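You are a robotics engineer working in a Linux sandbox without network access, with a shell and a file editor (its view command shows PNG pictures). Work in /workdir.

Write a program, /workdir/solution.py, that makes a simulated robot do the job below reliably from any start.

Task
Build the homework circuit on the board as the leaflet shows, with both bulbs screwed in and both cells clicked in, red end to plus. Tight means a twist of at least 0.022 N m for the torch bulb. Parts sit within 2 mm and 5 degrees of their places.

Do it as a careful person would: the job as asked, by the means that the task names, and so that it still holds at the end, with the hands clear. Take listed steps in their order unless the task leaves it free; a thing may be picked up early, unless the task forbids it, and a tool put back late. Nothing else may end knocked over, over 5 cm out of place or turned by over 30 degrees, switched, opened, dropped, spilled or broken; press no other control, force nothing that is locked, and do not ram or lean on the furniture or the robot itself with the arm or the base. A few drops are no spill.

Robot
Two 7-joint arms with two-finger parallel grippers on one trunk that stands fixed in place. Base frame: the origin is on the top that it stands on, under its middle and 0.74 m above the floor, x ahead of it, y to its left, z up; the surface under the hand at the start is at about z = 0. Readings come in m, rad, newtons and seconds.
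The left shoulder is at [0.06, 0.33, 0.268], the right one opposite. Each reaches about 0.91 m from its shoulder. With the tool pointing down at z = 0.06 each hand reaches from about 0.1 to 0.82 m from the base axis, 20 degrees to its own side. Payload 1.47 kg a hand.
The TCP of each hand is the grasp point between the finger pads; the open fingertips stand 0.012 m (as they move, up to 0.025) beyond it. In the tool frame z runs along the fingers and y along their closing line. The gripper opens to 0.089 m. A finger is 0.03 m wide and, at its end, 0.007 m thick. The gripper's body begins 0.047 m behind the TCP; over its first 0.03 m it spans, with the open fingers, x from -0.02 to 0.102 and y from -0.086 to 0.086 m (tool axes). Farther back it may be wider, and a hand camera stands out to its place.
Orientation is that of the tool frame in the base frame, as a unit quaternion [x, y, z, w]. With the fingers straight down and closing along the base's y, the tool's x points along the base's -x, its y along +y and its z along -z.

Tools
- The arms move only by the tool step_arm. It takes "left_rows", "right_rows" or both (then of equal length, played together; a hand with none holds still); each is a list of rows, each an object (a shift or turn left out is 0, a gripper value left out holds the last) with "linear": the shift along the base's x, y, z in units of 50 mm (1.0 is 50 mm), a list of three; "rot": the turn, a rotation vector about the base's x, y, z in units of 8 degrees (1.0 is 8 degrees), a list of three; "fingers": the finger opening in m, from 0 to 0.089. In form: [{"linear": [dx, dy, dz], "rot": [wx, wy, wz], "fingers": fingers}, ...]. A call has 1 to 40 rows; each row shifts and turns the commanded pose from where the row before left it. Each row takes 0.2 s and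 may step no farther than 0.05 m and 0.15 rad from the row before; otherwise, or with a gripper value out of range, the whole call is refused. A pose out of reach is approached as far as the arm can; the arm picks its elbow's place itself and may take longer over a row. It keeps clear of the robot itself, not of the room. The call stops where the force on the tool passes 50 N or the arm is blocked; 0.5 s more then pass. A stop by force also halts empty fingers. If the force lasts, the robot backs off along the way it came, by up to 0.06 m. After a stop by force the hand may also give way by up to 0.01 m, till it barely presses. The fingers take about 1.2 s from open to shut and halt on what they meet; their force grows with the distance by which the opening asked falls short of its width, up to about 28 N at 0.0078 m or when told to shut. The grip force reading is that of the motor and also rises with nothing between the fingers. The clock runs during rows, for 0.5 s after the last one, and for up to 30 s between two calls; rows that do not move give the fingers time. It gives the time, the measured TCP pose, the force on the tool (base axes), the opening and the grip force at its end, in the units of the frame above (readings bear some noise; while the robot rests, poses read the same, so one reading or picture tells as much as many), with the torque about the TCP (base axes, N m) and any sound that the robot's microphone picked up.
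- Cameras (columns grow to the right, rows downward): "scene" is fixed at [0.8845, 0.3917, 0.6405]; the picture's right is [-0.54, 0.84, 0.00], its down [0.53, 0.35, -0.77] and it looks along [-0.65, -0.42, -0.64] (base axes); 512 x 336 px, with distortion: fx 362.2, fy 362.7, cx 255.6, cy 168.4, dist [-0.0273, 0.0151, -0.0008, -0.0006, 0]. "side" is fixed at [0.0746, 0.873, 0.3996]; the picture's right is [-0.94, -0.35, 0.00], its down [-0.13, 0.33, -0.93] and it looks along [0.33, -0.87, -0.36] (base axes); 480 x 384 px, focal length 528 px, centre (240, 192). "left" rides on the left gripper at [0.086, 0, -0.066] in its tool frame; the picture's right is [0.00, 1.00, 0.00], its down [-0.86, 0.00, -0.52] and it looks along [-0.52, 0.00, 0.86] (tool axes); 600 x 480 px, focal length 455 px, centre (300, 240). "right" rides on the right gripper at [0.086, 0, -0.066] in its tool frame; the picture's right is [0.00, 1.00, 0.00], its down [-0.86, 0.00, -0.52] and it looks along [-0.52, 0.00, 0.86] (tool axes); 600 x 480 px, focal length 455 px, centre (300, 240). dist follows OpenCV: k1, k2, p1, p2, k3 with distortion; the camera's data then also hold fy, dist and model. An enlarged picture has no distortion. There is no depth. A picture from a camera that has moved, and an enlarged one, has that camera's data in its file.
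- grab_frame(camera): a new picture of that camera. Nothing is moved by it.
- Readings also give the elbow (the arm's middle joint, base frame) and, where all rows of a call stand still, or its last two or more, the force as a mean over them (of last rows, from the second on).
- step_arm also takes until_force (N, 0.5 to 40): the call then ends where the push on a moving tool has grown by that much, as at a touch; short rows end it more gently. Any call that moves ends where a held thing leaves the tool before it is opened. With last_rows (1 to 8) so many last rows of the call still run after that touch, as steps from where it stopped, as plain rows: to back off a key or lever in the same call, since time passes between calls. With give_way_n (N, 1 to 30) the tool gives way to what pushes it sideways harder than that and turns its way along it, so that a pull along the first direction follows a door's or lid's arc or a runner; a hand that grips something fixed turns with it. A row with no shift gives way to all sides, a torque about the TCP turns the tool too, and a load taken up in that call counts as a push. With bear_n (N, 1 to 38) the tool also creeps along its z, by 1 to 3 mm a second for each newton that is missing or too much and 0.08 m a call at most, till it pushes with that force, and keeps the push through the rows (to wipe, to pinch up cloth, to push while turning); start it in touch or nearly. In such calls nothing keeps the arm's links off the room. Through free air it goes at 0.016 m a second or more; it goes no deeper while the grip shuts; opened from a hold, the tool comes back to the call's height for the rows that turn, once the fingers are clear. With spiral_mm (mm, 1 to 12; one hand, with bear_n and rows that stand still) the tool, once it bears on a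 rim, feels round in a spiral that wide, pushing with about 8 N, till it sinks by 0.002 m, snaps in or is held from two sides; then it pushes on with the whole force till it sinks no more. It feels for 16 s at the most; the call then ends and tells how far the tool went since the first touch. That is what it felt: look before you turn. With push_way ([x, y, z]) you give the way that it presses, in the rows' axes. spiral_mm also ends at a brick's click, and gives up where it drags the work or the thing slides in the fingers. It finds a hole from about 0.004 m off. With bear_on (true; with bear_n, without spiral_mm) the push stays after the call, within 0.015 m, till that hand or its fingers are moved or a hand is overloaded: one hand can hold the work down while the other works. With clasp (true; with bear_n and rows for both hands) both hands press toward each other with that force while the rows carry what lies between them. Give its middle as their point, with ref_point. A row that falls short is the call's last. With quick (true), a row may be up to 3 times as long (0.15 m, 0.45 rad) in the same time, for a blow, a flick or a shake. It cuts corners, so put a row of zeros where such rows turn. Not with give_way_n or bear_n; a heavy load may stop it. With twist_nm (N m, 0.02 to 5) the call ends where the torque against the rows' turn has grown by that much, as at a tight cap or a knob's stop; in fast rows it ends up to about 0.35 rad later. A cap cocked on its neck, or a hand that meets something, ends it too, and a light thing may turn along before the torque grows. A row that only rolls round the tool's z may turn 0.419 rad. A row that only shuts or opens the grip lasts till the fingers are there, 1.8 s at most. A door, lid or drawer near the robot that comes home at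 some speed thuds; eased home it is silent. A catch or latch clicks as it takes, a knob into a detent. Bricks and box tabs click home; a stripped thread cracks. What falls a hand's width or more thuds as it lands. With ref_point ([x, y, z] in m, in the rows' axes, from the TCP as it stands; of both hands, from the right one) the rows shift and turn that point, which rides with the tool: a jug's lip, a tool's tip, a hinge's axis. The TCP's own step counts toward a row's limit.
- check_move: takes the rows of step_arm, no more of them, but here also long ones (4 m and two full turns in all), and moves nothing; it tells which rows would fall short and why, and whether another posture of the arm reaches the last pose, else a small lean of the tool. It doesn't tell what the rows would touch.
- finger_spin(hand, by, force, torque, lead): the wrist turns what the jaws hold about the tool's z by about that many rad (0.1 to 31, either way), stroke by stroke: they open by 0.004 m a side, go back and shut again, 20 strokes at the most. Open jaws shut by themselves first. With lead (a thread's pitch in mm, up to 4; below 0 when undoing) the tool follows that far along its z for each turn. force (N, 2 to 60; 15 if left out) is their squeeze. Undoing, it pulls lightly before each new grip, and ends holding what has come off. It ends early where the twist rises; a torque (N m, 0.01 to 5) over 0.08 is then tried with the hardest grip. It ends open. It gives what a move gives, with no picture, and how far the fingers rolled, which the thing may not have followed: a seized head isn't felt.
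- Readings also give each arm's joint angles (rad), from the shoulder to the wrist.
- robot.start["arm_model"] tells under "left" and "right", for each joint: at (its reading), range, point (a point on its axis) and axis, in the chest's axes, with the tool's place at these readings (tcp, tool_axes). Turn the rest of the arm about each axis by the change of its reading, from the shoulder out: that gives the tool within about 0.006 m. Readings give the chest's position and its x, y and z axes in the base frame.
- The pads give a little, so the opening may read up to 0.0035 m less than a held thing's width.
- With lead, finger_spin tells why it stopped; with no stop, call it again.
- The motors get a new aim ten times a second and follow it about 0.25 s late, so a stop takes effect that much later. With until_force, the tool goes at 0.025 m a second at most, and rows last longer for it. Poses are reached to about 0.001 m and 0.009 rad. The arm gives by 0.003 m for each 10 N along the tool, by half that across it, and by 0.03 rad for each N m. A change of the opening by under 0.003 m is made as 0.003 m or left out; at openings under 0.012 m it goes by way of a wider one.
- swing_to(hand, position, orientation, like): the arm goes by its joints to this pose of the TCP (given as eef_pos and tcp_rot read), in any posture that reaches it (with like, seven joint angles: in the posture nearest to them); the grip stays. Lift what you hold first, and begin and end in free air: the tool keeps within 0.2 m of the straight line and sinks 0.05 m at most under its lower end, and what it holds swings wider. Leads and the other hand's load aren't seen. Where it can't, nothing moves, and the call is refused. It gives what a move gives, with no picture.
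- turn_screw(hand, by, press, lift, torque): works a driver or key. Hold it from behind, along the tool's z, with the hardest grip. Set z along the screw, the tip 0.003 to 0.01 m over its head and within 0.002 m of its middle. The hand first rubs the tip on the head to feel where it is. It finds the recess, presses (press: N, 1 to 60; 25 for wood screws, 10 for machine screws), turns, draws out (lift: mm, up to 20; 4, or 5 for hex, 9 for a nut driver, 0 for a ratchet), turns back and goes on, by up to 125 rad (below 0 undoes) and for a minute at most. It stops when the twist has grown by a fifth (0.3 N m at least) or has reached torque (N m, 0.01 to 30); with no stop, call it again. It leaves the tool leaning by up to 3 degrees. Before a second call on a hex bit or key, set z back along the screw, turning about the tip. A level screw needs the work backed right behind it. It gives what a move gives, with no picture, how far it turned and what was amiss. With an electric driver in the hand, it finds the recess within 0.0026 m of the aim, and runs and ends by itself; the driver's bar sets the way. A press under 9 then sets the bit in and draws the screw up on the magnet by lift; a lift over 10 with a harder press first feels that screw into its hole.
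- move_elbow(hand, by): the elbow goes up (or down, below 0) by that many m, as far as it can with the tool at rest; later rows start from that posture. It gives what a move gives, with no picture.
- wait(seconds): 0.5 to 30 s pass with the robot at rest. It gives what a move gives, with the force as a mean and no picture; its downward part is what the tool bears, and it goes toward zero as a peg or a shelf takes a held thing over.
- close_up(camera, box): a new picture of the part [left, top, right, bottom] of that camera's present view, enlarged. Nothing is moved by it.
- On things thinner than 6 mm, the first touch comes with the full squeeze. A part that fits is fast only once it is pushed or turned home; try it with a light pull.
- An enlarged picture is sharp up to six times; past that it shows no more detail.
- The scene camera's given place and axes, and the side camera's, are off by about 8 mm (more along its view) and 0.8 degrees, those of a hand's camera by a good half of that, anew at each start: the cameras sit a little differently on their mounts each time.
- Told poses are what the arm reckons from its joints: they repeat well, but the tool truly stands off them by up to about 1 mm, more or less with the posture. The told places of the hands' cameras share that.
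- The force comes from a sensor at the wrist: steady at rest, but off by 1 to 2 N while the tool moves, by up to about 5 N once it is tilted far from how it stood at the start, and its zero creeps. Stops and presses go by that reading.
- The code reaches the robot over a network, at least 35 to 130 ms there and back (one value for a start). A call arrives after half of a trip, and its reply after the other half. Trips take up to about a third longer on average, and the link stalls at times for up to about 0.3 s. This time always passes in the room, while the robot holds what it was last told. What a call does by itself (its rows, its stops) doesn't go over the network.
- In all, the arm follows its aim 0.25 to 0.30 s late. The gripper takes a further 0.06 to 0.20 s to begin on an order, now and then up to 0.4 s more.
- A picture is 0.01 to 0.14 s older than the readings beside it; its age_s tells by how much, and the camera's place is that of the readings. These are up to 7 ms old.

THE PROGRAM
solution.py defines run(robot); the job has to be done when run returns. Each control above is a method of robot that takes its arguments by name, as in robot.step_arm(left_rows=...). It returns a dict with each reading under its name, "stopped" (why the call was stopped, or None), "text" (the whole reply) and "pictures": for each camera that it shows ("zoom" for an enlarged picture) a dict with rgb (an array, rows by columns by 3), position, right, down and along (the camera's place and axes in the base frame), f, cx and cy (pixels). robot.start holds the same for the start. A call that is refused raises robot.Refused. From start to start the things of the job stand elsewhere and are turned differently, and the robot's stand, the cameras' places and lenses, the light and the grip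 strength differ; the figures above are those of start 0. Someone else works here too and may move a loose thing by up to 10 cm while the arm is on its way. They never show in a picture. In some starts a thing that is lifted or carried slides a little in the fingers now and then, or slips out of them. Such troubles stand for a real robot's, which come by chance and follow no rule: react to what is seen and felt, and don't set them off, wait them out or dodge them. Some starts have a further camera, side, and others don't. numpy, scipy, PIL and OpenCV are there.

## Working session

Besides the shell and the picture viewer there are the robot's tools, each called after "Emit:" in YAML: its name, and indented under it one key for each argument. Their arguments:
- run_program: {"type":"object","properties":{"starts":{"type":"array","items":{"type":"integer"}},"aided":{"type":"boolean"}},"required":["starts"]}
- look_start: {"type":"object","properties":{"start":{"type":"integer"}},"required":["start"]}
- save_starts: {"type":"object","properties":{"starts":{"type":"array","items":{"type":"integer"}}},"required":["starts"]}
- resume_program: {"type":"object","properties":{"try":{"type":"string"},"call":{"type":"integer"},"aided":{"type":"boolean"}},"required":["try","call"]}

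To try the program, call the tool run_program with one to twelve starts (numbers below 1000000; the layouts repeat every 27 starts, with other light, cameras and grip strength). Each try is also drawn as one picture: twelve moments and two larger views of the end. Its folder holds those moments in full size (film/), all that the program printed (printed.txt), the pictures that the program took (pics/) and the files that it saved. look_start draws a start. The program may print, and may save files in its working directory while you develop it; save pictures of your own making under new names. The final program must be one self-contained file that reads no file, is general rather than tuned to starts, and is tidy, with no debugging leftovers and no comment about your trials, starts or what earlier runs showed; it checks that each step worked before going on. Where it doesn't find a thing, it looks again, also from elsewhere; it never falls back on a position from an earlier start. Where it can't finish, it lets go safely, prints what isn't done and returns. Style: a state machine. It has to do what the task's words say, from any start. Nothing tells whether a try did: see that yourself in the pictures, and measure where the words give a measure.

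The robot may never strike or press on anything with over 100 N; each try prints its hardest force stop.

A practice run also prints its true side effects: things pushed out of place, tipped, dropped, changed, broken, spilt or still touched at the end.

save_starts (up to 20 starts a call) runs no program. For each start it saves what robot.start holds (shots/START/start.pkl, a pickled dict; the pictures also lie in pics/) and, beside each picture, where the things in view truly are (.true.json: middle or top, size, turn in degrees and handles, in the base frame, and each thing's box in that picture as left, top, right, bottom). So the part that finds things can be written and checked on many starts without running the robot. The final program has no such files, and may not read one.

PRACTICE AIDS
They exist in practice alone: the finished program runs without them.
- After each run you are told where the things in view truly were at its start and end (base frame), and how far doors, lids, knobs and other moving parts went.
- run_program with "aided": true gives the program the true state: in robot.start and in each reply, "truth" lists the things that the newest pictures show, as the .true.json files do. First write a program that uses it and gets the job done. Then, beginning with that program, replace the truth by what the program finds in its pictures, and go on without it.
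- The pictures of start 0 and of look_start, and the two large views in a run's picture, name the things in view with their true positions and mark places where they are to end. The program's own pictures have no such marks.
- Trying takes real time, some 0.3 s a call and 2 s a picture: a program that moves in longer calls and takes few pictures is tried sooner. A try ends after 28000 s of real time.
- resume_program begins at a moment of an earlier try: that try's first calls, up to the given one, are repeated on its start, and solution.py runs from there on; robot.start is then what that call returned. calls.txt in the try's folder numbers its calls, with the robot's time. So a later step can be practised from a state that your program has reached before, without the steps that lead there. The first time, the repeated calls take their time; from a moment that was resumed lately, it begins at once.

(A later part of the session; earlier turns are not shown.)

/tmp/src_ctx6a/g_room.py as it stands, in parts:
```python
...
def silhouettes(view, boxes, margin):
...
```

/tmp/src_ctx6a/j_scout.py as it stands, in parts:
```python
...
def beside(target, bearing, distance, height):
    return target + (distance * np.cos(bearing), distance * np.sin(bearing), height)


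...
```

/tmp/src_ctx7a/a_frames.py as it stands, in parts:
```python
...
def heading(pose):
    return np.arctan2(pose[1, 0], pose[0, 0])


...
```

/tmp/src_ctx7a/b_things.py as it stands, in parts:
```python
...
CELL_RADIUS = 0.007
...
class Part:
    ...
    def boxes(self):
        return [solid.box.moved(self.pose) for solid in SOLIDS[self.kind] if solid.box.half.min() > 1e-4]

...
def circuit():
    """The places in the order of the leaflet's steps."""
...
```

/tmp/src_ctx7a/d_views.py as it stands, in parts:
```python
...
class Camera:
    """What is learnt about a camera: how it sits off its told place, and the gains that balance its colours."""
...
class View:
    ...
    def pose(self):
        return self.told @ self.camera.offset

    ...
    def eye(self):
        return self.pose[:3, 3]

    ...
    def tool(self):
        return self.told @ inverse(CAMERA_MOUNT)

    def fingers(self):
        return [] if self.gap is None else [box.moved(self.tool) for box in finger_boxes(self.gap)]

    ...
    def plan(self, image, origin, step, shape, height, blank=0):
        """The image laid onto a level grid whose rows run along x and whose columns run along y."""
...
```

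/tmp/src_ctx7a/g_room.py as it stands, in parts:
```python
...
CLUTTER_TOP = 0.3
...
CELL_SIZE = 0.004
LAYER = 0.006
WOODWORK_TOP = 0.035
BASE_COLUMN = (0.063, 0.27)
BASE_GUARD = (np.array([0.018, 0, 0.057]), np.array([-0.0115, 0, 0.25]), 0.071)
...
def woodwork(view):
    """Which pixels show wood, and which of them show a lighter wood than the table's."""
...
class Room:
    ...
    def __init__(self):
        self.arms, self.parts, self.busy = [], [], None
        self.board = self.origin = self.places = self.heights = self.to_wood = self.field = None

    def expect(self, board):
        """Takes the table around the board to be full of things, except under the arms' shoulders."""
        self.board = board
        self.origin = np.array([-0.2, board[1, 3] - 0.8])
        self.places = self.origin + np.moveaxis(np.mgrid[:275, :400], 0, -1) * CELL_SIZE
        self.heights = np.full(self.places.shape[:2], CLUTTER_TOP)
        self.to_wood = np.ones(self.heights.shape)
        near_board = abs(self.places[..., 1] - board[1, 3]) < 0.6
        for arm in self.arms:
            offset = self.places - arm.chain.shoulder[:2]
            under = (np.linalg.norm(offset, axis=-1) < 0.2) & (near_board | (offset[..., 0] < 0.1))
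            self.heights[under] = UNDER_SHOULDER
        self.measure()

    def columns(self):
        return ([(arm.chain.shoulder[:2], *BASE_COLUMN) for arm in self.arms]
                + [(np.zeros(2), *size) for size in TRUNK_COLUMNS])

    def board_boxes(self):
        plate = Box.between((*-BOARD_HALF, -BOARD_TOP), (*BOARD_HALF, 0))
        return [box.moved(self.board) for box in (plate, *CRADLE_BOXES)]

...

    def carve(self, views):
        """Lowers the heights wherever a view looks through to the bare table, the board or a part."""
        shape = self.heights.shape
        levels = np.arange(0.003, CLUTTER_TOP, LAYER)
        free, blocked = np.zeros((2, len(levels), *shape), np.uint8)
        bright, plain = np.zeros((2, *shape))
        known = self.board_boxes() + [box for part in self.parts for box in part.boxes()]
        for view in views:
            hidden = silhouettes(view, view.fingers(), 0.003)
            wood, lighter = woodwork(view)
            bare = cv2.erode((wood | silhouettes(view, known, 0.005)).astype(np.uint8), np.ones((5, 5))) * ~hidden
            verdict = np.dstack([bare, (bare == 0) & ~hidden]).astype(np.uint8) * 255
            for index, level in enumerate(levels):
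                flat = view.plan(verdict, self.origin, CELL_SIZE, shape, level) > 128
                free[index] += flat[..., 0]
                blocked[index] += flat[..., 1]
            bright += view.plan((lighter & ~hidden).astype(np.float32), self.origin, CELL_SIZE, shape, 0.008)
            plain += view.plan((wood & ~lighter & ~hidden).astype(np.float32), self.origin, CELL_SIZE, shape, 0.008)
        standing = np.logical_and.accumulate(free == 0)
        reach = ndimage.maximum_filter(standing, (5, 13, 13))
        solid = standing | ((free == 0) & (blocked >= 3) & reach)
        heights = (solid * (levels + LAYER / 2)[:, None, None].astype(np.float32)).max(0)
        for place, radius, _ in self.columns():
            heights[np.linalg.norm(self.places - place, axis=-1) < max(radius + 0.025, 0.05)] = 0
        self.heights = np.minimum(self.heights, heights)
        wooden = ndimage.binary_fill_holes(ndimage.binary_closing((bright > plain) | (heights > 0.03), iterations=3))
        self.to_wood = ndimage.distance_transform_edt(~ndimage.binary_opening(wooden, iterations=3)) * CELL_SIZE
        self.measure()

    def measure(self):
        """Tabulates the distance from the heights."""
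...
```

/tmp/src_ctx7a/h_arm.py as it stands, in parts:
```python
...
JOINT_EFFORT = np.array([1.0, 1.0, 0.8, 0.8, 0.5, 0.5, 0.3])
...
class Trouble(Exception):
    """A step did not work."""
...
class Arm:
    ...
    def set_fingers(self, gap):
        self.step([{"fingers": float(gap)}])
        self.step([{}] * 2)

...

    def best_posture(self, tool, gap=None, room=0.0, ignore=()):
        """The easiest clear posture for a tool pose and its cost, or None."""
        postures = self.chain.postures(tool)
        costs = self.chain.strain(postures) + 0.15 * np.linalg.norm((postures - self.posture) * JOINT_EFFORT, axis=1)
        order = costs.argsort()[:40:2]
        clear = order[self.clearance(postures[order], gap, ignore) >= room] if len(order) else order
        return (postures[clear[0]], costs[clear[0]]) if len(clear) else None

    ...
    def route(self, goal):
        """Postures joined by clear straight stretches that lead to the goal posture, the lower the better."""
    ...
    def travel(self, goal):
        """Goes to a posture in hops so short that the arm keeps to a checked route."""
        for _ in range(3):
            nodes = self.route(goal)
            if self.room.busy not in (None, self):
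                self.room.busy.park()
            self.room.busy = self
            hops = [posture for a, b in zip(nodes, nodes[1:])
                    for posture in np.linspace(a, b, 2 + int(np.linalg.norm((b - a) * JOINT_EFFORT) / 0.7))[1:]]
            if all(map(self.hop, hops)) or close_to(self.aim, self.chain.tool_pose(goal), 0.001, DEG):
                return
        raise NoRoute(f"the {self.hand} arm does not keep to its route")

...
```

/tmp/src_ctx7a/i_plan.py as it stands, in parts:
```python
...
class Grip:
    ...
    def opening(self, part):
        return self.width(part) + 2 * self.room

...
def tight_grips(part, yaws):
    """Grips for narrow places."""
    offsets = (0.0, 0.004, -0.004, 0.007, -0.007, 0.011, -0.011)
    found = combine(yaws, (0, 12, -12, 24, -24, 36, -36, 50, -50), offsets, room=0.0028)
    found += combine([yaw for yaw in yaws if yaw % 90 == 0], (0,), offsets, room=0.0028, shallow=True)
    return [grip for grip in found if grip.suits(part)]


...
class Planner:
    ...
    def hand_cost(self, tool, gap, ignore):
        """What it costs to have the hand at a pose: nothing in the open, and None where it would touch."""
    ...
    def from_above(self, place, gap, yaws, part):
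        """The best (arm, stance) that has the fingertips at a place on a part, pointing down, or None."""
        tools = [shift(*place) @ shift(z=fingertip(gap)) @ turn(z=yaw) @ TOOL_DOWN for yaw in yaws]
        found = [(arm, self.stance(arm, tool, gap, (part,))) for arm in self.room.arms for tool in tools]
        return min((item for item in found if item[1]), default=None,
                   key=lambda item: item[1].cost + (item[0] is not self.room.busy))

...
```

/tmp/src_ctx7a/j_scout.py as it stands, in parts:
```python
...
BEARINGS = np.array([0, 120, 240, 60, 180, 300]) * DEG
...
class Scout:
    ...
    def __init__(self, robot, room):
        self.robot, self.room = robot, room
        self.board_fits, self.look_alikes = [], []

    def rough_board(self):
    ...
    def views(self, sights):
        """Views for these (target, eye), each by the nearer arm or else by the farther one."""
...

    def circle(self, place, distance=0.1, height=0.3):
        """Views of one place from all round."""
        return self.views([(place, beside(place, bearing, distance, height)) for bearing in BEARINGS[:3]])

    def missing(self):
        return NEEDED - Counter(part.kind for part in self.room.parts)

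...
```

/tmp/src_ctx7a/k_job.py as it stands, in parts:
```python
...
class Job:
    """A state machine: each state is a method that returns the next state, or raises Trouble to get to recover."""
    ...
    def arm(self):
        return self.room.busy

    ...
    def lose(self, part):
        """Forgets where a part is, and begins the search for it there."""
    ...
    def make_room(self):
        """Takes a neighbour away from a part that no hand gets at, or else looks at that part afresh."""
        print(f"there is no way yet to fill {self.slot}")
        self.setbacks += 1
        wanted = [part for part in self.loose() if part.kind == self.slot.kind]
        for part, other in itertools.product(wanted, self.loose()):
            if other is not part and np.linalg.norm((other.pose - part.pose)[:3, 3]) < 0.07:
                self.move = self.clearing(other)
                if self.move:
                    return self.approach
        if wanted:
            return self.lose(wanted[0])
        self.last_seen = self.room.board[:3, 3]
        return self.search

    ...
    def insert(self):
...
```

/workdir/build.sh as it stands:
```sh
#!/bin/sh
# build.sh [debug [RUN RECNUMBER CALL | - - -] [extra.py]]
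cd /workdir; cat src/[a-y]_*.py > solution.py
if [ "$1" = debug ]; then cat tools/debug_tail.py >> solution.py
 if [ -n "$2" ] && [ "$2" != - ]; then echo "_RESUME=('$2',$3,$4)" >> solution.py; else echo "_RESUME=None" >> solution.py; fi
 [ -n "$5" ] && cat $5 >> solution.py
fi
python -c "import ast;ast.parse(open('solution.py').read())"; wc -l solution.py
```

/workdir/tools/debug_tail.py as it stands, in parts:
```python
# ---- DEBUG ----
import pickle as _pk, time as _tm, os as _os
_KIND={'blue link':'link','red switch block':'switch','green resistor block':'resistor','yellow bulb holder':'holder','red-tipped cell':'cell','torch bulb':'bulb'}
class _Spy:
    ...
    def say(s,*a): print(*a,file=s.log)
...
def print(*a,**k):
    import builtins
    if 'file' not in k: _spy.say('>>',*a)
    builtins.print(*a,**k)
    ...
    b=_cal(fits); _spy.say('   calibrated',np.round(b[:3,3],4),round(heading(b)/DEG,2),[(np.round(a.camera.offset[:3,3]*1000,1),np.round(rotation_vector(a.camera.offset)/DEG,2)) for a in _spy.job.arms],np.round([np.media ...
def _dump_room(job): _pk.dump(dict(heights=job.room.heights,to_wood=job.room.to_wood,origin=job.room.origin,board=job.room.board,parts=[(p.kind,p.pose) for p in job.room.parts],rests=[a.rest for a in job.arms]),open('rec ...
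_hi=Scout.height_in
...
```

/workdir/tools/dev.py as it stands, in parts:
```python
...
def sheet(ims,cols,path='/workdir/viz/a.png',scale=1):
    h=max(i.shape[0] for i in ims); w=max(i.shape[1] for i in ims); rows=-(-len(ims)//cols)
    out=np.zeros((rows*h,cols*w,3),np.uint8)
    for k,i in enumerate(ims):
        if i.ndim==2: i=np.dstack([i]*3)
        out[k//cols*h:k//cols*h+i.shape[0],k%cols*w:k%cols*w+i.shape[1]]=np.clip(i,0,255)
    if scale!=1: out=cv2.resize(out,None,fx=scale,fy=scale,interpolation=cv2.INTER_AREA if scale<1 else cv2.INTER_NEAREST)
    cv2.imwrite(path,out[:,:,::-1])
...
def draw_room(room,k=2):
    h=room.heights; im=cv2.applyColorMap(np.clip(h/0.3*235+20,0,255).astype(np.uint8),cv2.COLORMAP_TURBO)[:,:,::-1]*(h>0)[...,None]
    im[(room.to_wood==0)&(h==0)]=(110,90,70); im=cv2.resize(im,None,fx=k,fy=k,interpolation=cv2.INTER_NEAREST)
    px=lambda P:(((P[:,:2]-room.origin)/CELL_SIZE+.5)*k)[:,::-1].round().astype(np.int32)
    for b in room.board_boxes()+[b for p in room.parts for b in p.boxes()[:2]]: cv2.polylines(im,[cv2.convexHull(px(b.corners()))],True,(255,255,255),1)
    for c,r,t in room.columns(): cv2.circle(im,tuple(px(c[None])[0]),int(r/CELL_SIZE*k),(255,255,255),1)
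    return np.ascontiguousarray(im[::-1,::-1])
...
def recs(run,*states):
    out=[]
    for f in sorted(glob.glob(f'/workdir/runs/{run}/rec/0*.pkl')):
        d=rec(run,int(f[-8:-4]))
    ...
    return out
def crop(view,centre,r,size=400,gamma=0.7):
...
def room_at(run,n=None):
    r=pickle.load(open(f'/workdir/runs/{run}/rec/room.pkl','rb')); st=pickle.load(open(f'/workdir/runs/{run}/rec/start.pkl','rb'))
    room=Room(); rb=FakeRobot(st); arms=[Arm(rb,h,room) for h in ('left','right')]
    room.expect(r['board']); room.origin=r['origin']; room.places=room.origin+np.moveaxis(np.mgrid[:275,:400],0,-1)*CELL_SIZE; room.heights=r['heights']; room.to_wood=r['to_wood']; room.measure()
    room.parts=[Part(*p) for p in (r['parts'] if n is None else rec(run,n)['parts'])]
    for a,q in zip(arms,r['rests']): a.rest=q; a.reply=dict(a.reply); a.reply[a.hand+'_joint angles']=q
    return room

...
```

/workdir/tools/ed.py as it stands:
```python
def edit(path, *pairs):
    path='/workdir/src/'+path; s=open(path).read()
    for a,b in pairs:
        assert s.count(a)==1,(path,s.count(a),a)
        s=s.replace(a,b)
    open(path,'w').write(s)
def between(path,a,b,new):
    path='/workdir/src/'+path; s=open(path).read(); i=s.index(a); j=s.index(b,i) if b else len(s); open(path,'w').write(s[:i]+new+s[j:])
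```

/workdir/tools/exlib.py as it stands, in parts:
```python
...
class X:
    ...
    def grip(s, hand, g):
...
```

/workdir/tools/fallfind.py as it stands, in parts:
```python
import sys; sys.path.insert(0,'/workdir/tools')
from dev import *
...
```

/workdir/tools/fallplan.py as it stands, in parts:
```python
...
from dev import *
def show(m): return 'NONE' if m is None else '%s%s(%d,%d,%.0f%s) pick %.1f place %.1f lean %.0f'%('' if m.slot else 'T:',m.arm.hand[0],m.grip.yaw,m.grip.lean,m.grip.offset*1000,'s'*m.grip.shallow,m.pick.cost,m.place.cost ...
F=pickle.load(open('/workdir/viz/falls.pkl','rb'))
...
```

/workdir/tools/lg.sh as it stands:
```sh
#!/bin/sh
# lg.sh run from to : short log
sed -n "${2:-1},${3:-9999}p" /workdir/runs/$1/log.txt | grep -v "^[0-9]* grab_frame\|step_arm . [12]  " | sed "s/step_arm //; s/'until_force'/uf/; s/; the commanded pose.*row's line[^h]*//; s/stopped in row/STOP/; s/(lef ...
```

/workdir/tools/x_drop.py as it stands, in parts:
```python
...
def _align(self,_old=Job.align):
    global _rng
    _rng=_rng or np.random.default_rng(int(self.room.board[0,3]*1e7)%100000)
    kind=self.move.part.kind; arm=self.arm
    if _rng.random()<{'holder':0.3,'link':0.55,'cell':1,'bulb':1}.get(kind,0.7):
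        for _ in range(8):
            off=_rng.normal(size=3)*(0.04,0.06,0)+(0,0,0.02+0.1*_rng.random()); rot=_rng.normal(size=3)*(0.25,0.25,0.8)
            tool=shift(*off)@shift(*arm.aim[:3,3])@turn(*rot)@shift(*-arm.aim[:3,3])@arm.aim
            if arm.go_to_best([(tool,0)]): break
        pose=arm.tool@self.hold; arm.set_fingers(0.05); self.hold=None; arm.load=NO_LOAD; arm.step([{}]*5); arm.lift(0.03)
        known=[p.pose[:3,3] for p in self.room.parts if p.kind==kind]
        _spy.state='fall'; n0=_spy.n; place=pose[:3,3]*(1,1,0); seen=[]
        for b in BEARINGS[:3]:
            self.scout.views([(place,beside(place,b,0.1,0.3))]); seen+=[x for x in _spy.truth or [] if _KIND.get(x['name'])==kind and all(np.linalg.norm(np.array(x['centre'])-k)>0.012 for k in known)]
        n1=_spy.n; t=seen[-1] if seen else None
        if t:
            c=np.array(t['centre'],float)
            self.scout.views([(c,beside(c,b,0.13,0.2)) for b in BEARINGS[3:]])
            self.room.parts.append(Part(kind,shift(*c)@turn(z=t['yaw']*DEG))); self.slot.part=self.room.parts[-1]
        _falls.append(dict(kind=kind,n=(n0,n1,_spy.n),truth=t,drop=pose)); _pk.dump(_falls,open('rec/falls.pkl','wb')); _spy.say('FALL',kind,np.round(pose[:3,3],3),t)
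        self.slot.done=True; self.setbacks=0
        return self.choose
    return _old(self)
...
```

```bash
cd /workdir && for r in 44 46 48 51; do echo "--- $r"; grep -n "== approach\|>>" runs/027_start$r/log.txt | sed "s/Grip(yaw=/G(/; s/lean=//; s/offset=//; s/, shallow=False//; s/room=//" | grep -B1 -A1 ">>\|TABLE" | cut -c1-170; done
```

```text
--- 44
91:== approach t=289 resistor right G(180, -30, 0.0, 0.0045) slot cost 3.6 [0.09  0.236 0.008] -> [ 0.28  -0.016  0.02 ]
98:>> approach: there is no room for the fingers at the resistor
101:== approach t=309 resistor right G(180, -30, -0.006, 0.0045) slot cost 3.7 [0.09  0.236 0.008] -> [ 0.28  -0.016  0.02 ]
137:== approach t=353 holder left G(180, 0, 0.006, 0.0045) slot cost 0.8 [ 0.155 -0.143  0.008] -> [0.315 0.019 0.02 ]
144:>> approach: there is no room for the fingers at the holder
147:== approach t=373 holder left G(180, 15, 0.0, 0.0045) slot cost 1.5 [ 0.154 -0.144  0.008] -> [0.315 0.019 0.02 ]
--
490:== approach t=901 bulb left G(180, 50, 0.0, 0.0045) slot cost 3.0 [ 0.316 -0.167  0.007] -> [0.315 0.019 0.048]
532:== approach t=1026 bulb left G(180, 0, 0.0, 0.0045) TABLE cost 0.7 [ 0.45  -0.117  0.007] -> [ 0.3   -0.161  0.007]
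552:== approach t=1061 bulb right G(180, 50, 0.0, 0.0045) slot cost 2.9 [ 0.3   -0.161  0.007] -> [0.245 0.019 0.048]
618:>> real 1256 s, 632 calls, 103 pictures
--- 46
382:== approach t=823 cell left G(180, 0, 0.0, 0.0045) slot cost 1.1 [ 0.107 -0.127  0.007] -> [ 0.385 -0.08   0.023]
388:>> approach: there is no room for the fingers at the cell
391:== approach t=841 cell left G(180, 0, 0.006, 0.0045) slot cost 1.4 [ 0.107 -0.128  0.007] -> [ 0.385 -0.08   0.023]
449:== approach t=930 cell left G(270, 30, 0.0, 0.0045) TABLE cost 1.4 [ 0.219 -0.351  0.007] -> [ 0.28  -0.26   0.007]
470:== approach t=978 cell left G(0, 0, 0.0, 0.0045) slot cost 1.0 [ 0.28  -0.26   0.007] -> [ 0.385 -0.01   0.023]
513:== approach t=1043 bulb right G(180, 50, 0.0, 0.0045) slot cost 3.5 [ 0.18  -0.231  0.007] -> [ 0.315 -0.08   0.048]
519:>> approach: there is no room for the fingers at the bulb
522:== approach t=1070 bulb right G(180, 55, 0.0, 0.0045) slot cost 3.3 [ 0.179 -0.231  0.007] -> [ 0.315 -0.08   0.048]
563:== approach t=1209 bulb left G(0, 0, -0.009, 0.0045) TABLE cost 1.8 [ 0.434 -0.178  0.007] -> [ 0.46  -0.14   0.007]
568:>> approach: there is no room for the fingers at the bulb
571:== approach t=1232 bulb left G(0, 0, -0.011, 0.0028) TABLE cost 1.4 [ 0.433 -0.179  0.007] -> [ 0.46  -0.14   0.007]
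591:== approach t=1283 bulb right G(180, 50, 0.0, 0.0045) slot cost 2.7 [ 0.46  -0.14   0.007] -> [ 0.245 -0.08   0.048]
656:>> real 1524 s, 688 calls, 109 pictures
--- 48
331:== approach t=684 link left G(180, -30, 0.0, 0.0045) slot cost 4.8 [0.144 0.427 0.008] -> [0.349 0.315 0.02 ]
368:== approach t=746 cell right G(270, -30, 0.0, 0.0045) TABLE cost 1.9 [0.173 0.273 0.007] -> [0.3   0.24  0.007]
388:== approach t=796 cell left G(0, 0, 0.0, 0.0045) slot cost 2.4 [0.3   0.24  0.007] -> [0.384 0.42  0.023]
393:>> the cell is not where it was
408:== approach t=858 cell left G(180, 0, 0.0, 0.0045) slot cost 2.6 [0.299 0.248 0.007] -> [0.384 0.42  0.023]
451:== approach t=933 cell right G(90, -15, 0.0, 0.0045) TABLE cost 1.5 [0.375 0.105 0.007] -> [0.3   0.12  0.007]
460:>> the fingers did not get hold of the cell
480:== approach t=1043 cell right G(270, 15, 0.0, 0.0045) TABLE cost 1.5 [0.375 0.105 0.007] -> [0.3   0.12  0.007]
485:>> the cell is not where it was
501:== approach t=1140 cell right G(270, 30, 0.0, 0.0045) TABLE cost 3.3 [0.375 0.105 0.007] -> [0.3   0.12  0.007]
521:== approach t=1189 cell left G(180, 0, 0.0, 0.0045) slot cost 2.6 [0.3   0.12  0.007] -> [0.384 0.49  0.023]
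526:>> the cell is not where it was
544:== approach t=1281 cell left G(0, 0, 0.0, 0.0045) slot cost 2.9 [0.3   0.109 0.007] -> [0.384 0.49  0.023]
587:== approach t=1391 bulb right G(180, 55, 0.0, 0.0045) slot cost 1.9 [0.121 0.165 0.007] -> [0.314 0.42  0.048]
628:== approach t=1600 bulb left G(180, -15, 0.0, 0.0045) TABLE cost 3.4 [0.438 0.365 0.007] -> [0.34  0.6   0.007]
651:== approach t=1661 bulb left G(180, 55, 0.0, 0.0045) slot cost 2.4 [0.34  0.6   0.007] -> [0.244 0.42  0.048]
712:>> real 1874 s, 793 calls, 131 pictures
--- 51
164:== approach t=427 holder left G(180, -30, 0.0, 0.0045) slot cost 1.5 [ 0.262 -0.372  0.008] -> [0.246 0.02  0.02 ]
174:>> the fingers did not get hold of the holder
193:== approach t=497 holder right G(180, -30, 0.0, 0.0045) slot cost 2.8 [ 0.328 -0.34   0.008] -> [0.246 0.02  0.02 ]
201:>> the fingers did not get hold of the holder
219:== approach t=556 holder right G(180, 0, -0.006, 0.0045) slot cost 3.1 [ 0.328 -0.341  0.008] -> [0.246 0.02  0.02 ]
--
437:== approach t=931 cell left G(0, 0, 0.0, 0.0045) slot cost 1.1 [ 0.134 -0.077  0.007] -> [0.386 0.02  0.023]
480:== approach t=1002 cell left G(270, 30, 0.0, 0.0045) TABLE cost 1.5 [ 0.212 -0.248  0.007] -> [ 0.28  -0.16   0.007]
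500:== approach t=1040 cell left G(0, 0, 0.0, 0.0045) slot cost 1.1 [ 0.28  -0.16   0.007] -> [0.386 0.09  0.023]
555:== approach t=1125 bulb left G(90, 0, 0.0, 0.0045) TABLE cost 0.8 [ 0.521 -0.189  0.007] -> [ 0.32  -0.16   0.007]
575:== approach t=1171 bulb left G(180, 55, 0.0, 0.0045) slot cost 3.5 [ 0.32  -0.16   0.007] -> [0.316 0.02  0.048]
616:== approach t=1338 bulb left G(300, 0, 0.004, 0.0028) TABLE cost 3.9 [ 0.431 -0.104  0.007] -> [ 0.32  -0.16   0.007]
649:== approach t=1450 bulb right G(180, 50, 0.0, 0.0045) slot cost 3.1 [ 0.32  -0.158  0.007] -> [0.246 0.02  0.048]
713:>> real 1686 s, 774 calls, 128 pictures
```

```bash
cd /workdir && W=170 tools/lg.sh 027_start48 376 412 | grep -v board; echo; W=170 tools/lg.sh 027_start48 451 486| grep -v board; echo;  W=170 tools/lg.sh 027_start51 164 222| grep -v board
```

```text
398 r 8  [0.1986, 0.2622, 0.0849] F [-1.6, -0.1, -0.1] gap 0.05 24.1 
== carry t=778
== lay_down t=782
400 r 12 {uf: 4.0} [0.2997, 0.2378, 0.0399] F [-0.6, 0.4, 1.0] gap 0.05 23.8 
401 r 16 {uf: 4.0} [0.2999, 0.238, 0.029] F [-1.1, 0.3, 1.6] gap 0.05 23.7 STOP 15 forcehe tool got
404 r 7  [0.2996, 0.2374, 0.0842] F [-0.7, 0.2, 0.7] gap 0.0592 0.0 
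== choose t=796
== approach t=796 cell left G(0, 0, 0.0, room=0.0045) slot cost 2.4 [0.3   0.24  0.007] -> [0.384 0.42  0.023]
   part cell hits 6/62 sure 0.08 moved [ 0.7 -4.9 -0. ] [-0. -0. 21.] err [-0.7 -2.5 -0. ] yaw -159.0/179.0
>> the cell is not where it was
== search t=816
   height cell None
== choose t=858
== approach t=858 cell left G(180, 0, 0.0, room=0.0045) slot cost 2.6 [0.299 0.248 0.007] -> [0.384 0.42  0.023]
   part cell hits 50/60 sure 0.83 moved [ 0.1 -0.   0. ] [ 0.  -0.  -0.1] err [-1.3  0.6  0. ] yaw 179.7/179.0

== approach t=933 cell right G(90, -15, 0.0, room=0.0045) TABLE cost 1.5 [0.375 0.105 0.007] -> [0.3   0.12  0.007]
481 swing r [ 0.56  -0.39   0.462] self [0.183, 0.312] dq 0.12
   part cell hits 52/64 sure 0.81 moved [-1.1  1.5  0. ] [ 0.  -0.   0.1] err [-0.9 -1.5  0. ] yaw 162.5/162.0
== grasp t=959
487 r 15 {uf: 4.0} [0.3752, 0.1042, 0.0412] F [0.4, 0.9, 1.2] gap 0.0592 0.7 STOP 12 forcehe tool got
>> the fingers did not get hold of the cell
490 r 7  [0.3753, 0.1041, 0.096] F [0.4, -0.2, 0.2] gap 0.0592 0.0 
== search t=967
   height cell None
== choose t=1026
== approach t=1043 cell right G(270, 15, 0.0, room=0.0045) TABLE cost 1.5 [0.375 0.105 0.007] -> [0.3   0.12  0.007]
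   part cell hits 33/65 sure 0.51 moved [-0.9 -0.5  0. ] [ 0.  -0.   3.8] err [-0.2  0.6  0. ] yaw 166.4/162.0
>> the cell is not where it was
== search t=1061

== approach t=427 holder left G(180, -30, 0.0, room=0.0045) slot cost 1.5 [ 0.262 -0.372  0.008] -> [0.246 0.02  0.02 ]
   part holder hits 96/100 sure 0.96 moved [-2.7 -2.7  0.2] [-0.   0.   0.1] err [ 2.5 -3.3  0.2] yaw 71.6/72.0
== grasp t=433
247 l 15 {uf: 4.0} [0.2646, -0.3726, 0.0324] F [-0.3, 0.5, 0.2] gap 0.0271 0.0 
>> the fingers did not get hold of the holder
252 l 7  [0.2648, -0.3727, 0.0872] F [-0.5, 0.5, 0.1] gap 0.0264 0.0 
== search t=443
255 swing l [0.559 0.377 0.41 ] self [0.183, 0.3] dq 0.19
   height holder None
== choose t=497
== approach t=497 holder right G(180, -30, 0.0, room=0.0045) slot cost 2.8 [ 0.328 -0.34   0.008] -> [0.246 0.02  0.02 ]
   part holder hits 81/100 sure 0.81 moved [-0.4  0.3 -0. ] [ 0.  -0.   0.4] err [ 0.4  0.9 -0. ] yaw -107.6/72.0
== grasp t=504
294 r 15 {uf: 4.0} [0.3268, -0.3429, 0.0393] F [-0.6, -0.1, 0.6] gap 0.0269 0.0 STOP 14 forcehe tool got
>> the fingers did not get hold of the holder
297 r 7  [0.328, -0.3433, 0.0948] F [0.0, -0.3, 0.0] gap 0.0269 0.1 
== search t=512
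   height holder None
== choose t=555
== approach t=556 holder right G(180, 0, -0.006, room=0.0045) slot cost 3.1 [ 0.328 -0.341  0.008] -> [0.246 0.02  0.02 ]
```

```bash
cd /workdir && W=170 tools/lg.sh 027_start47 560 580; python - <<'E'
import sys; sys.path.insert(0,'tools')
from dev import *
run='027_start47'
d=[r for r in recs(run,'align') if r['n']<490][-1]; room=room_at(run,d['n']); arm=room.arms[0]; q=d['postures']['left']; print(q, arm.chain.low,arm.chain.high)
seat=room.board@circuit()[10].pose; cell=Part('cell',seat); room.parts.append(cell); arm.reply['left_joint angles']=q; room.busy=arm
a,st=Planner(room).from_above(seat[:3,3]+(0,0,CELL_RADIUS),0.0,heading(seat)+np.array([0,np.pi]),cell); print(a.hand,st.hover,st.cost)
room=room_at(run); im=draw_room(room,3); R=recs(run,'search'); v=R[-1]['view']
b=[p for p in room.parts if p.kind=='bulb' and p.pose[2,3]<0.02][0]; print(b.pose)
sheet([crop(r['view'],b.pose[:3,3],130,450)[0] for r in R[-3:]]+[im[200:650,500:950]],4)
E
```

```text
== press t=1003
545 swing l [0.385 0.09  0.11 ] self [0.183, 0.207] dq 0.29
546 swing l [0.385 0.09  0.11 ] self [0.183, 0.207] dq 0.28
547 swing l [0.385 0.09  0.11 ] self [0.183, 0.207] dq 0.28
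>> press: the left arm does not keep to its route
== recover t=1010
== choose t=1010
== press t=1010
550 swing l [0.386 0.09  0.11 ] self [0.183, 0.207] dq 0.25
551 swing l [0.385 0.09  0.11 ] self [0.183, 0.207] dq 0.25
552 swing l [0.385 0.09  0.11 ] self [0.183, 0.207] dq 0.10
553 l 13 {uf: 4.0} [0.3856, 0.0899, 0.0653] F [-0.1, 0.0, 0.1] gap 0.0 18.8 
554 l 28 {uf: 20.0} [0.3861, 0.0902, 0.0549] F [-0.9, 0.8, 1.1] gap 0.0 18.6 STOP 21 forcehe tool got heard: snap
555 l 7  [0.3854, 0.0896, 0.1094] F [-0.1, -0.2, -0.5] gap 0.0 18.6 
== check t=1030
[ 0.222  0.073  0.407  2.48  -0.052  0.597 -0.901] [-3.054 -2.025 -3.054 -0.052 -3.054 -1.658 -3.054] [3.054 2.059 3.054 3.159 3.054 3.107 3.054]
left [ 0.816 -0.029 -0.181  2.449 -0.008  0.721  2.215] 0.649320721381539
[[ 0.685  0.728 -0.036  0.44 ]
 [-0.727  0.686  0.038 -0.306]
 [ 0.052  0.     0.999  0.007]
 [ 0.     0.     0.     1.   ]]
```

View /workdir/viz/a.png

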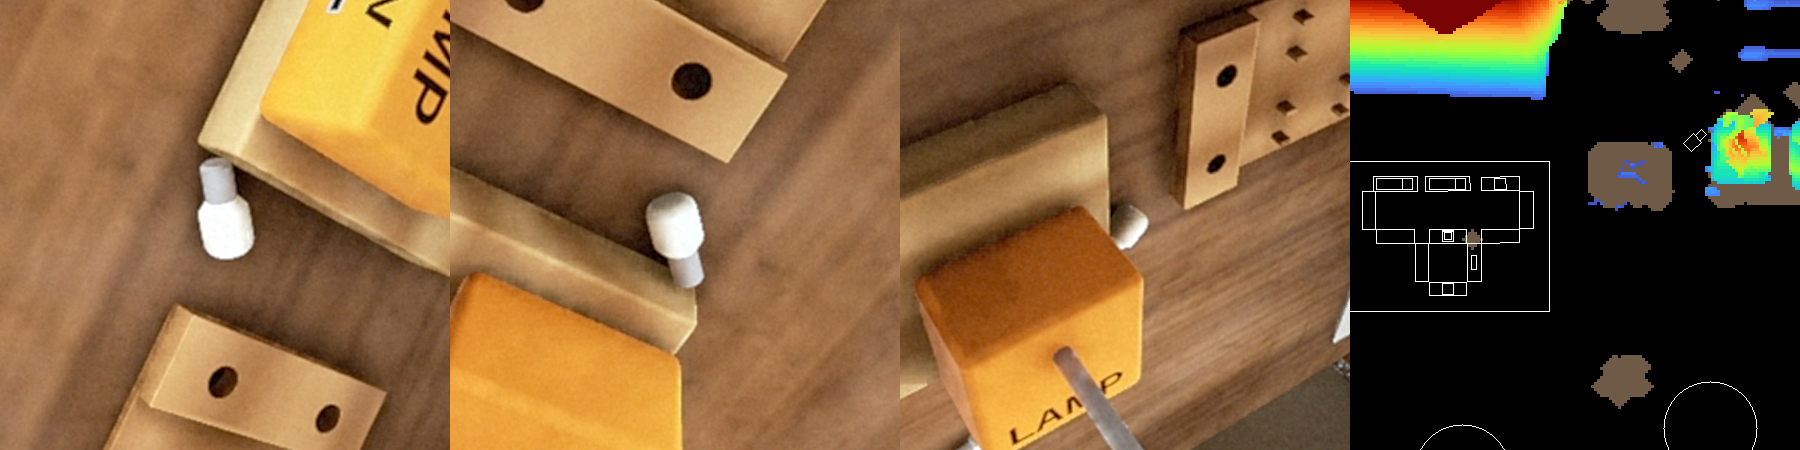

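```bash
cd /workdir && cat > /tmp/t1.py <<'E'
import sys; sys.path.insert(0,'/workdir/tools')
from dev import *
def show(m): return 'NONE' if m is None else '%s%s(%d,%d,%.0f%s) pick %.1f place %.1f'%('' if m.slot else 'T:',m.arm.hand[0],m.grip.yaw,m.grip.lean,m.grip.offset*1000,'s'*m.grip.shallow,m.pick.cost,m.place.cost)
run='027_start47'; room=room_at(run); b=[p for p in room.parts if p.kind=='bulb' and p.pose[2,3]<0.02][0]; P=Planner(room)
cams={h:Camera(*c) for h,c in recs(run,'approach')[0]['cams'].items()}
S=[View(r['pic'],cams[r['cam']],r['gaps'][r['cam']]) for r in recs(run,'survey')]; S=[v for v in S if v.eye[2]>0.3]
N=[r['view'] for r in recs(run,'search')][:6]
def cut():
    im=draw_room(room,8); c=((b.pose[:2,3]-room.origin)/CELL_SIZE*8).astype(int); c=np.array(im.shape[:2])-c
    return im[c[0]-200:c[0]+200,c[1]-200:c[1]+200]
ims=[cut()]
G=tight_grips(b,range(0,360,15)); print('feasible hands',sum(P.hand_cost(g.tool(b),g.opening(b),(b,)) is not None for g in G),len(G))
t=time.time(); room.carve(S+N); print(time.time()-t); ims.append(cut())
print('feasible hands',[(g.yaw,g.lean,g.offset,g.shallow) for g in G if P.hand_cost(g.tool(b),g.opening(b),(b,)) is not None][:10])
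print(show(P.plan([b],circuit()[-1])))
for run,n in (('027_start48',480),('027_start51',285)):
    d=[r for r in recs(run,'approach') if r['n']>n][0]; v=d['view']; ims.append(crop(v,d['part'][1][:3,3],220,400)[0])
sheet(ims,4)
E
python /tmp/t1.py
```

```text
feasible hands 0 662
1.9655492305755615
feasible hands [(300, -12, -0.007, False), (315, -12, -0.007, False), (315, -24, 0.0, False), (330, -12, -0.004, False), (330, -12, -0.007, False), (345, -12, -0.004, False), (345, -12, -0.007, False)]
T:r(345,-12,-7) pick 4.7 place 1.0
```

View /workdir/viz/a.png

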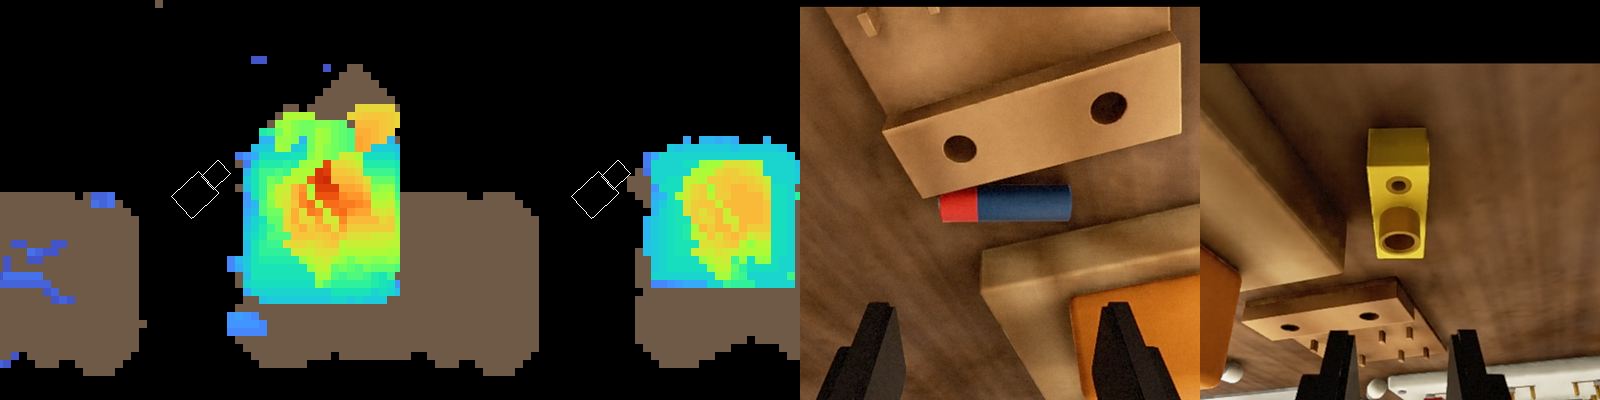

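```bash
cd /workdir && python - <<'E'
import sys; sys.path.insert(0,'tools')
from ed import *
edit('h_arm.py',('''        for _ in range(3):
            nodes = self.route(goal)''','''        for _ in range(8):
            nodes = self.route(goal)'''),
('''    def best_posture(self''','''    def effort(self, postures):
        """How far postures are from the present one."""
        return np.linalg.norm((postures - self.posture) * JOINT_EFFORT, axis=-1)

    def best_posture(self'''),
('''0.15 * np.linalg.norm((postures - self.posture) * JOINT_EFFORT, axis=1)''','''0.15 * self.effort(postures)'''))
edit('i_plan.py',('''                   key=lambda item: item[1].cost + (item[0] is not self.room.busy))''',
'''                   key=lambda item: item[1].cost + 0.5 * item[0].effort(item[1].hover))'''))
edit('g_room.py',
('''WOODWORK_TOP = 0.035
''','''LAYERS = np.arange(LAYER / 2, CLUTTER_TOP, LAYER)
WOODWORK_TOP = 0.035
'''),
('''        self.board = self.origin = self.places = self.heights = self.to_wood = self.field = None
''','''        self.board = self.origin = self.places = self.heights = self.to_wood = self.field = None
        self.free = self.blocked = self.lighter = None
'''),
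('''        self.to_wood = np.ones(self.heights.shape)
''','''        self.to_wood, self.lighter = np.ones(self.heights.shape), np.zeros(self.heights.shape)
        self.free, self.blocked = np.zeros((2, len(LAYERS), *self.heights.shape), np.int16)
'''))
between('g_room.py','    def carve(self, views):','        for place, radius, _ in self.columns():','''    def carve(self, views):
        """Lowers the heights wherever a view looks through to the bare table, the board or a part."""
        grid = (self.origin, CELL_SIZE, self.heights.shape)
        known = self.board_boxes() + [box for part in self.parts for box in part.boxes()]
        for view in views:
            hidden = silhouettes(view, view.fingers(), 0.003)
            wood, lighter = woodwork(view)
            bare = cv2.erode((wood | silhouettes(view, known, 0.005)).astype(np.uint8), np.ones((5, 5))) * ~hidden
            verdict = np.dstack([bare, (bare == 0) & ~hidden]).astype(np.uint8) * 255
            for free, blocked, level in zip(self.free, self.blocked, LAYERS):
                flat = view.plan(verdict, *grid, level) > 128
                free += flat[..., 0]
                blocked += flat[..., 1]
            self.lighter += view.plan(((2 * lighter - wood) * ~hidden).astype(np.float32), *grid, 0.008)
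        standing = np.logical_and.accumulate(self.free == 0)
        solid = standing | ((self.free == 0) & (self.blocked >= 3) & ndimage.maximum_filter(standing, (5, 13, 13)))
        heights = (solid * (LAYERS + LAYER / 2)[:, None, None].astype(np.float32)).max(0)
''')
edit('g_room.py',('''ndimage.binary_closing((bright > plain) | (heights > 0.03), iterations=3))''','''ndimage.binary_closing((self.lighter > 0) | (heights > 0.03), iterations=3))'''))
edit('j_scout.py',('''    def circle(self, place, distance=0.1, height=0.3):
        """Views of one place from all round."""
        return self.views([(place, beside(place, bearing, distance, height)) for bearing in BEARINGS[:3]])
''','''    def circle(self, place, distance=0.1, height=0.3):
        """Views of one place from all round, from other sides each time."""
        self.circles += 1
        return self.views([(place, beside(place, bearing + 0.8 * self.circles, distance, height))
                           for bearing in BEARINGS[:3]])
'''),('''        self.board_fits, self.look_alikes = [], []
''','''        self.board_fits, self.look_alikes, self.circles = [], [], 0
'''))
edit('k_job.py',('''        if wanted:
            return self.lose(wanted[0])
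''','''        if wanted:
            self.room.carve(self.scout.circle(wanted[0].pose[:3, 3], 0.06))
            return self.choose if self.setbacks % 3 else self.lose(wanted[0])
'''),('''or else looks at that part afresh."""''','''or else looks at that place afresh."""'''))
E
./build.sh; python tools/lint.py; grep -n "def survey" -A10 src/k_job.py
```

```text
2197 solution.py
undefined set()
unused []
126:    def survey(self):
127-        views = self.scout.calibrate_from_afar() + self.scout.sweep(0)
128-        self.room.carve(views)
129-        self.scout.calibrate_closely()
130-        self.scout.complete(views, 1, tumbled=False)
131-        self.room.expect(self.room.board)
132-        self.room.carve(views)
133-        self.surveyed, self.setbacks = True, 0
134-        return self.choose
135-
136-    def search(self):
```

```bash
cd /workdir && python - <<'E'
import sys; sys.path.insert(0,'tools')
from ed import *
edit('g_room.py',('''        wooden = ndimage.binary_fill_holes(ndimage.binary_closing((self.lighter > 0) | (heights > 0.03), iterations=3))
''','''        wooden = ndimage.binary_closing((self.lighter > 0) | (self.heights > 0.03), iterations=3)
        wooden = ndimage.binary_opening(ndimage.binary_fill_holes(wooden), iterations=3)
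'''),('''~ndimage.binary_opening(wooden, iterations=3)) * CELL_SIZE''','''~wooden) * CELL_SIZE'''))
s=open('tools/debug_tail.py').read()
s=s.replace("to_wood=job.room.to_wood,","to_wood=job.room.to_wood,votes=_z.compress(_pk.dumps((job.room.free,job.room.blocked,job.room.lighter)),1),").replace("import pickle as _pk,","import zlib as _z, pickle as _pk,")
s=s.replace("room.measure()\n","room.measure()\n        if 'votes' in r: room.free,room.blocked,room.lighter=_pk.loads(_z.decompress(r['votes']))\n        room.origin=r['origin']\n")
open('tools/debug_tail.py','w').write(s)
s=open('tools/dev.py').read()
s=s.replace("room.to_wood=r['to_wood']; room.measure()\n    room.parts=[Part(*p) for p in (r","room.to_wood=r['to_wood']; room.measure()\n    if 'votes' in r:\n        import zlib; room.free,room.blocked,room.lighter=pickle.loads(zlib.decompress(r['votes']))\n    room.parts=[Part(*p) for p in (r")
open('tools/dev.py','w').write(s)
E
for f in runs/*/log.txt; do grep -H -B8 "left the tool" $f | grep "==\|left the tool" | tail -2 | cut -c1-150; done; df -h /workdir | tail -1; du -sh runs
```

```text
runs/014_start0/log.txt-== finish t=779
runs/014_start0/log.txt:398 swing_to l 0  [0.4439, 0.0763, 0.0946] F [7.2, 6.0, 4.9] gap 0.002 0.1 stopped (left hand): the held thing left the tool; 
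runs/017_start3/log.txt:230 swing_to r 0  [0.3564, 0.037, 0.097] F [0.0, -0.3, 0.1] gap 0.0065 0.1 stopped (right hand): the held thing left the tool;
runs/017_start3/log.txt:>> carry: the right arm did not get to where it was sent: stopped (right hand): the held thing left the tool; the commanded po
runs/017_start4/log.txt:526 step_arm r 1  [0.3475, -0.3511, 0.0429] F [0.4, -0.5, 1.5] gap 0.0211 0.1 stopped in row 1 (right hand): the held thing le
runs/017_start4/log.txt:527 step_arm r 2  [0.3475, -0.351, 0.0429] F [0.6, -0.2, 1.5] gap 0.0211 0.0 stopped in row 1 (right hand): the held thing lef
runs/017_start6/log.txt:286 swing_to l 0  [0.4383, 0.2849, 0.0924] F [-0.7, -2.9, 1.0] gap 0.0068 0.1 stopped (left hand): the held thing left the too
runs/017_start6/log.txt:>> carry: the left arm did not get to where it was sent: stopped (left hand): the held thing left the tool; the commanded pose
runs/017_start8/log.txt:348 swing_to l 0  [0.2835, 0.3031, 0.1116] F [-0.3, -0.3, 0.4] gap 0.0068 0.0 stopped (left hand): the held thing left the too
runs/017_start8/log.txt:>> carry: the left arm did not get to where it was sent: stopped (left hand): the held thing left the tool; the commanded pose
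runs/023_start31/log.txt:283 swing_to r 0  [0.3485, 0.0871, 0.1074] F [-0.2, -0.5, -0.3] gap 0.0064 0.1 stopped (right hand): the held thing left the 
runs/023_start31/log.txt:>> carry: the right arm did not get to where it was sent: stopped (right hand): the held thing left the tool; the commanded p
runs/023_start37/log.txt-== grasp t=1166
runs/023_start37/log.txt:621 step_arm l 1  [0.3959, -0.2499, 0.0344] F [-0.7, 0.4, 0.8] gap 0.0084 0.1 stopped in row 1 (left hand): the held thing le
runs/023_start42/log.txt:156 swing_to l 0  [0.2875, -0.1152, 0.0976] F [-0.1, 0.1, -0.1] gap 0.0051 0.0 stopped (left hand): the held thing left the t
runs/023_start42/log.txt:>> carry: the left arm did not get to where it was sent: stopped (left hand): the held thing left the tool; the commanded pos
runs/025_start43/log.txt:131 step_arm l 9 {'until_force': 4.0} [0.3838, -0.0512, 0.083] F [-0.6, 0.1, -0.4] gap 0.006 0.0 stopped in row 4 (left hand)
runs/025_start43/log.txt:>> align: the switch did not get above its place: stopped in row 4 (left hand): the held thing left the tool; the commanded p
runs/025_start44/log.txt:378 swing_to l 0  [0.3934, 0.167, 0.0958] F [-1.0, -1.8, 0.3] gap 0.0068 0.2 stopped (left hand): the held thing left the too
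runs/025_start44/log.txt:>> carry: the left arm did not get to where it was sent: stopped (left hand): the held thing left the tool; the commanded pos
runs/025_start46/log.txt:152 swing_to r 0  [0.4016, 0.1369, 0.1233] F [0.4, 0.2, -0.3] gap 0.0052 0.2 stopped (right hand): the held thing left the to
runs/025_start46/log.txt:>> carry: the right arm did not get to where it was sent: stopped (right hand): the held thing left the tool; the commanded p
runs/025_start47/log.txt:148 swing_to l 0  [0.43, 0.1758, 0.0876] F [1.9, 1.7, 0.1] gap 0.0068 0.1 stopped (left hand): the held thing left the tool; 
runs/025_start47/log.txt:>> carry: the left arm did not get to where it was sent: stopped (left hand): the held thing left the tool; the commanded pos
runs/026_start38/log.txt:348 swing_to r 0  [0.3133, 0.1176, 0.0918] F [1.8, -0.1, 0.2] gap 0.0059 0.0 stopped (right hand): the held thing left the to
runs/026_start38/log.txt:>> carry: the right arm did not get to where it was sent: stopped (right hand): the held thing left the tool; the commanded p
/dev/vda        252G  9.5G   72G  12% /
7.9G	runs
```

```bash
cd /workdir && cat > tools/x_slip.py <<'E'
# practice scenario: let parts fall while they are carried, and recover for real
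_rng=None; _count=Counter()
def _carry(self,_old=Job.carry):
    global _rng
    _rng=_rng or np.random.default_rng(int(self.room.board[0,3]*1e7)%100000)
    kind=self.move.part.kind; arm=self.arm
    if self.misses==0 and self.setbacks<3 and sum(_count.values())<5 and _count[self.slot]==0 and _rng.random()<{'link':0.25}.get(kind,0.35):
        _count[self.slot]+=1
        nodes=arm.route(self.move.place.hover); s=min(_rng.uniform(0.3,1.15),1)*(len(nodes)-1); i=min(int(s),len(nodes)-2)
        arm.travel(nodes[i]+(nodes[i+1]-nodes[i])*(s-i))
        _spy.say('FALL',kind,np.round((arm.tool@self.hold)[:3,3],3))
        arm.set_fingers(arm.gap+0.012); arm.set_fingers(0.006)
        raise Trouble('forced fall')
    return _old(self)
_carry.__name__='carry'; Job.carry=_carry
import builtins as _b
def print(*a,**k):
    if 'file' in k: _b.print(*a,**k)
    else:
        _spy.say('>>',*a)
        if str(a[0]).startswith(('not ','giving','real')): _b.print(*a)
E
./build.sh debug - - - tools/x_slip.py
```

```text
2321 solution.py
```

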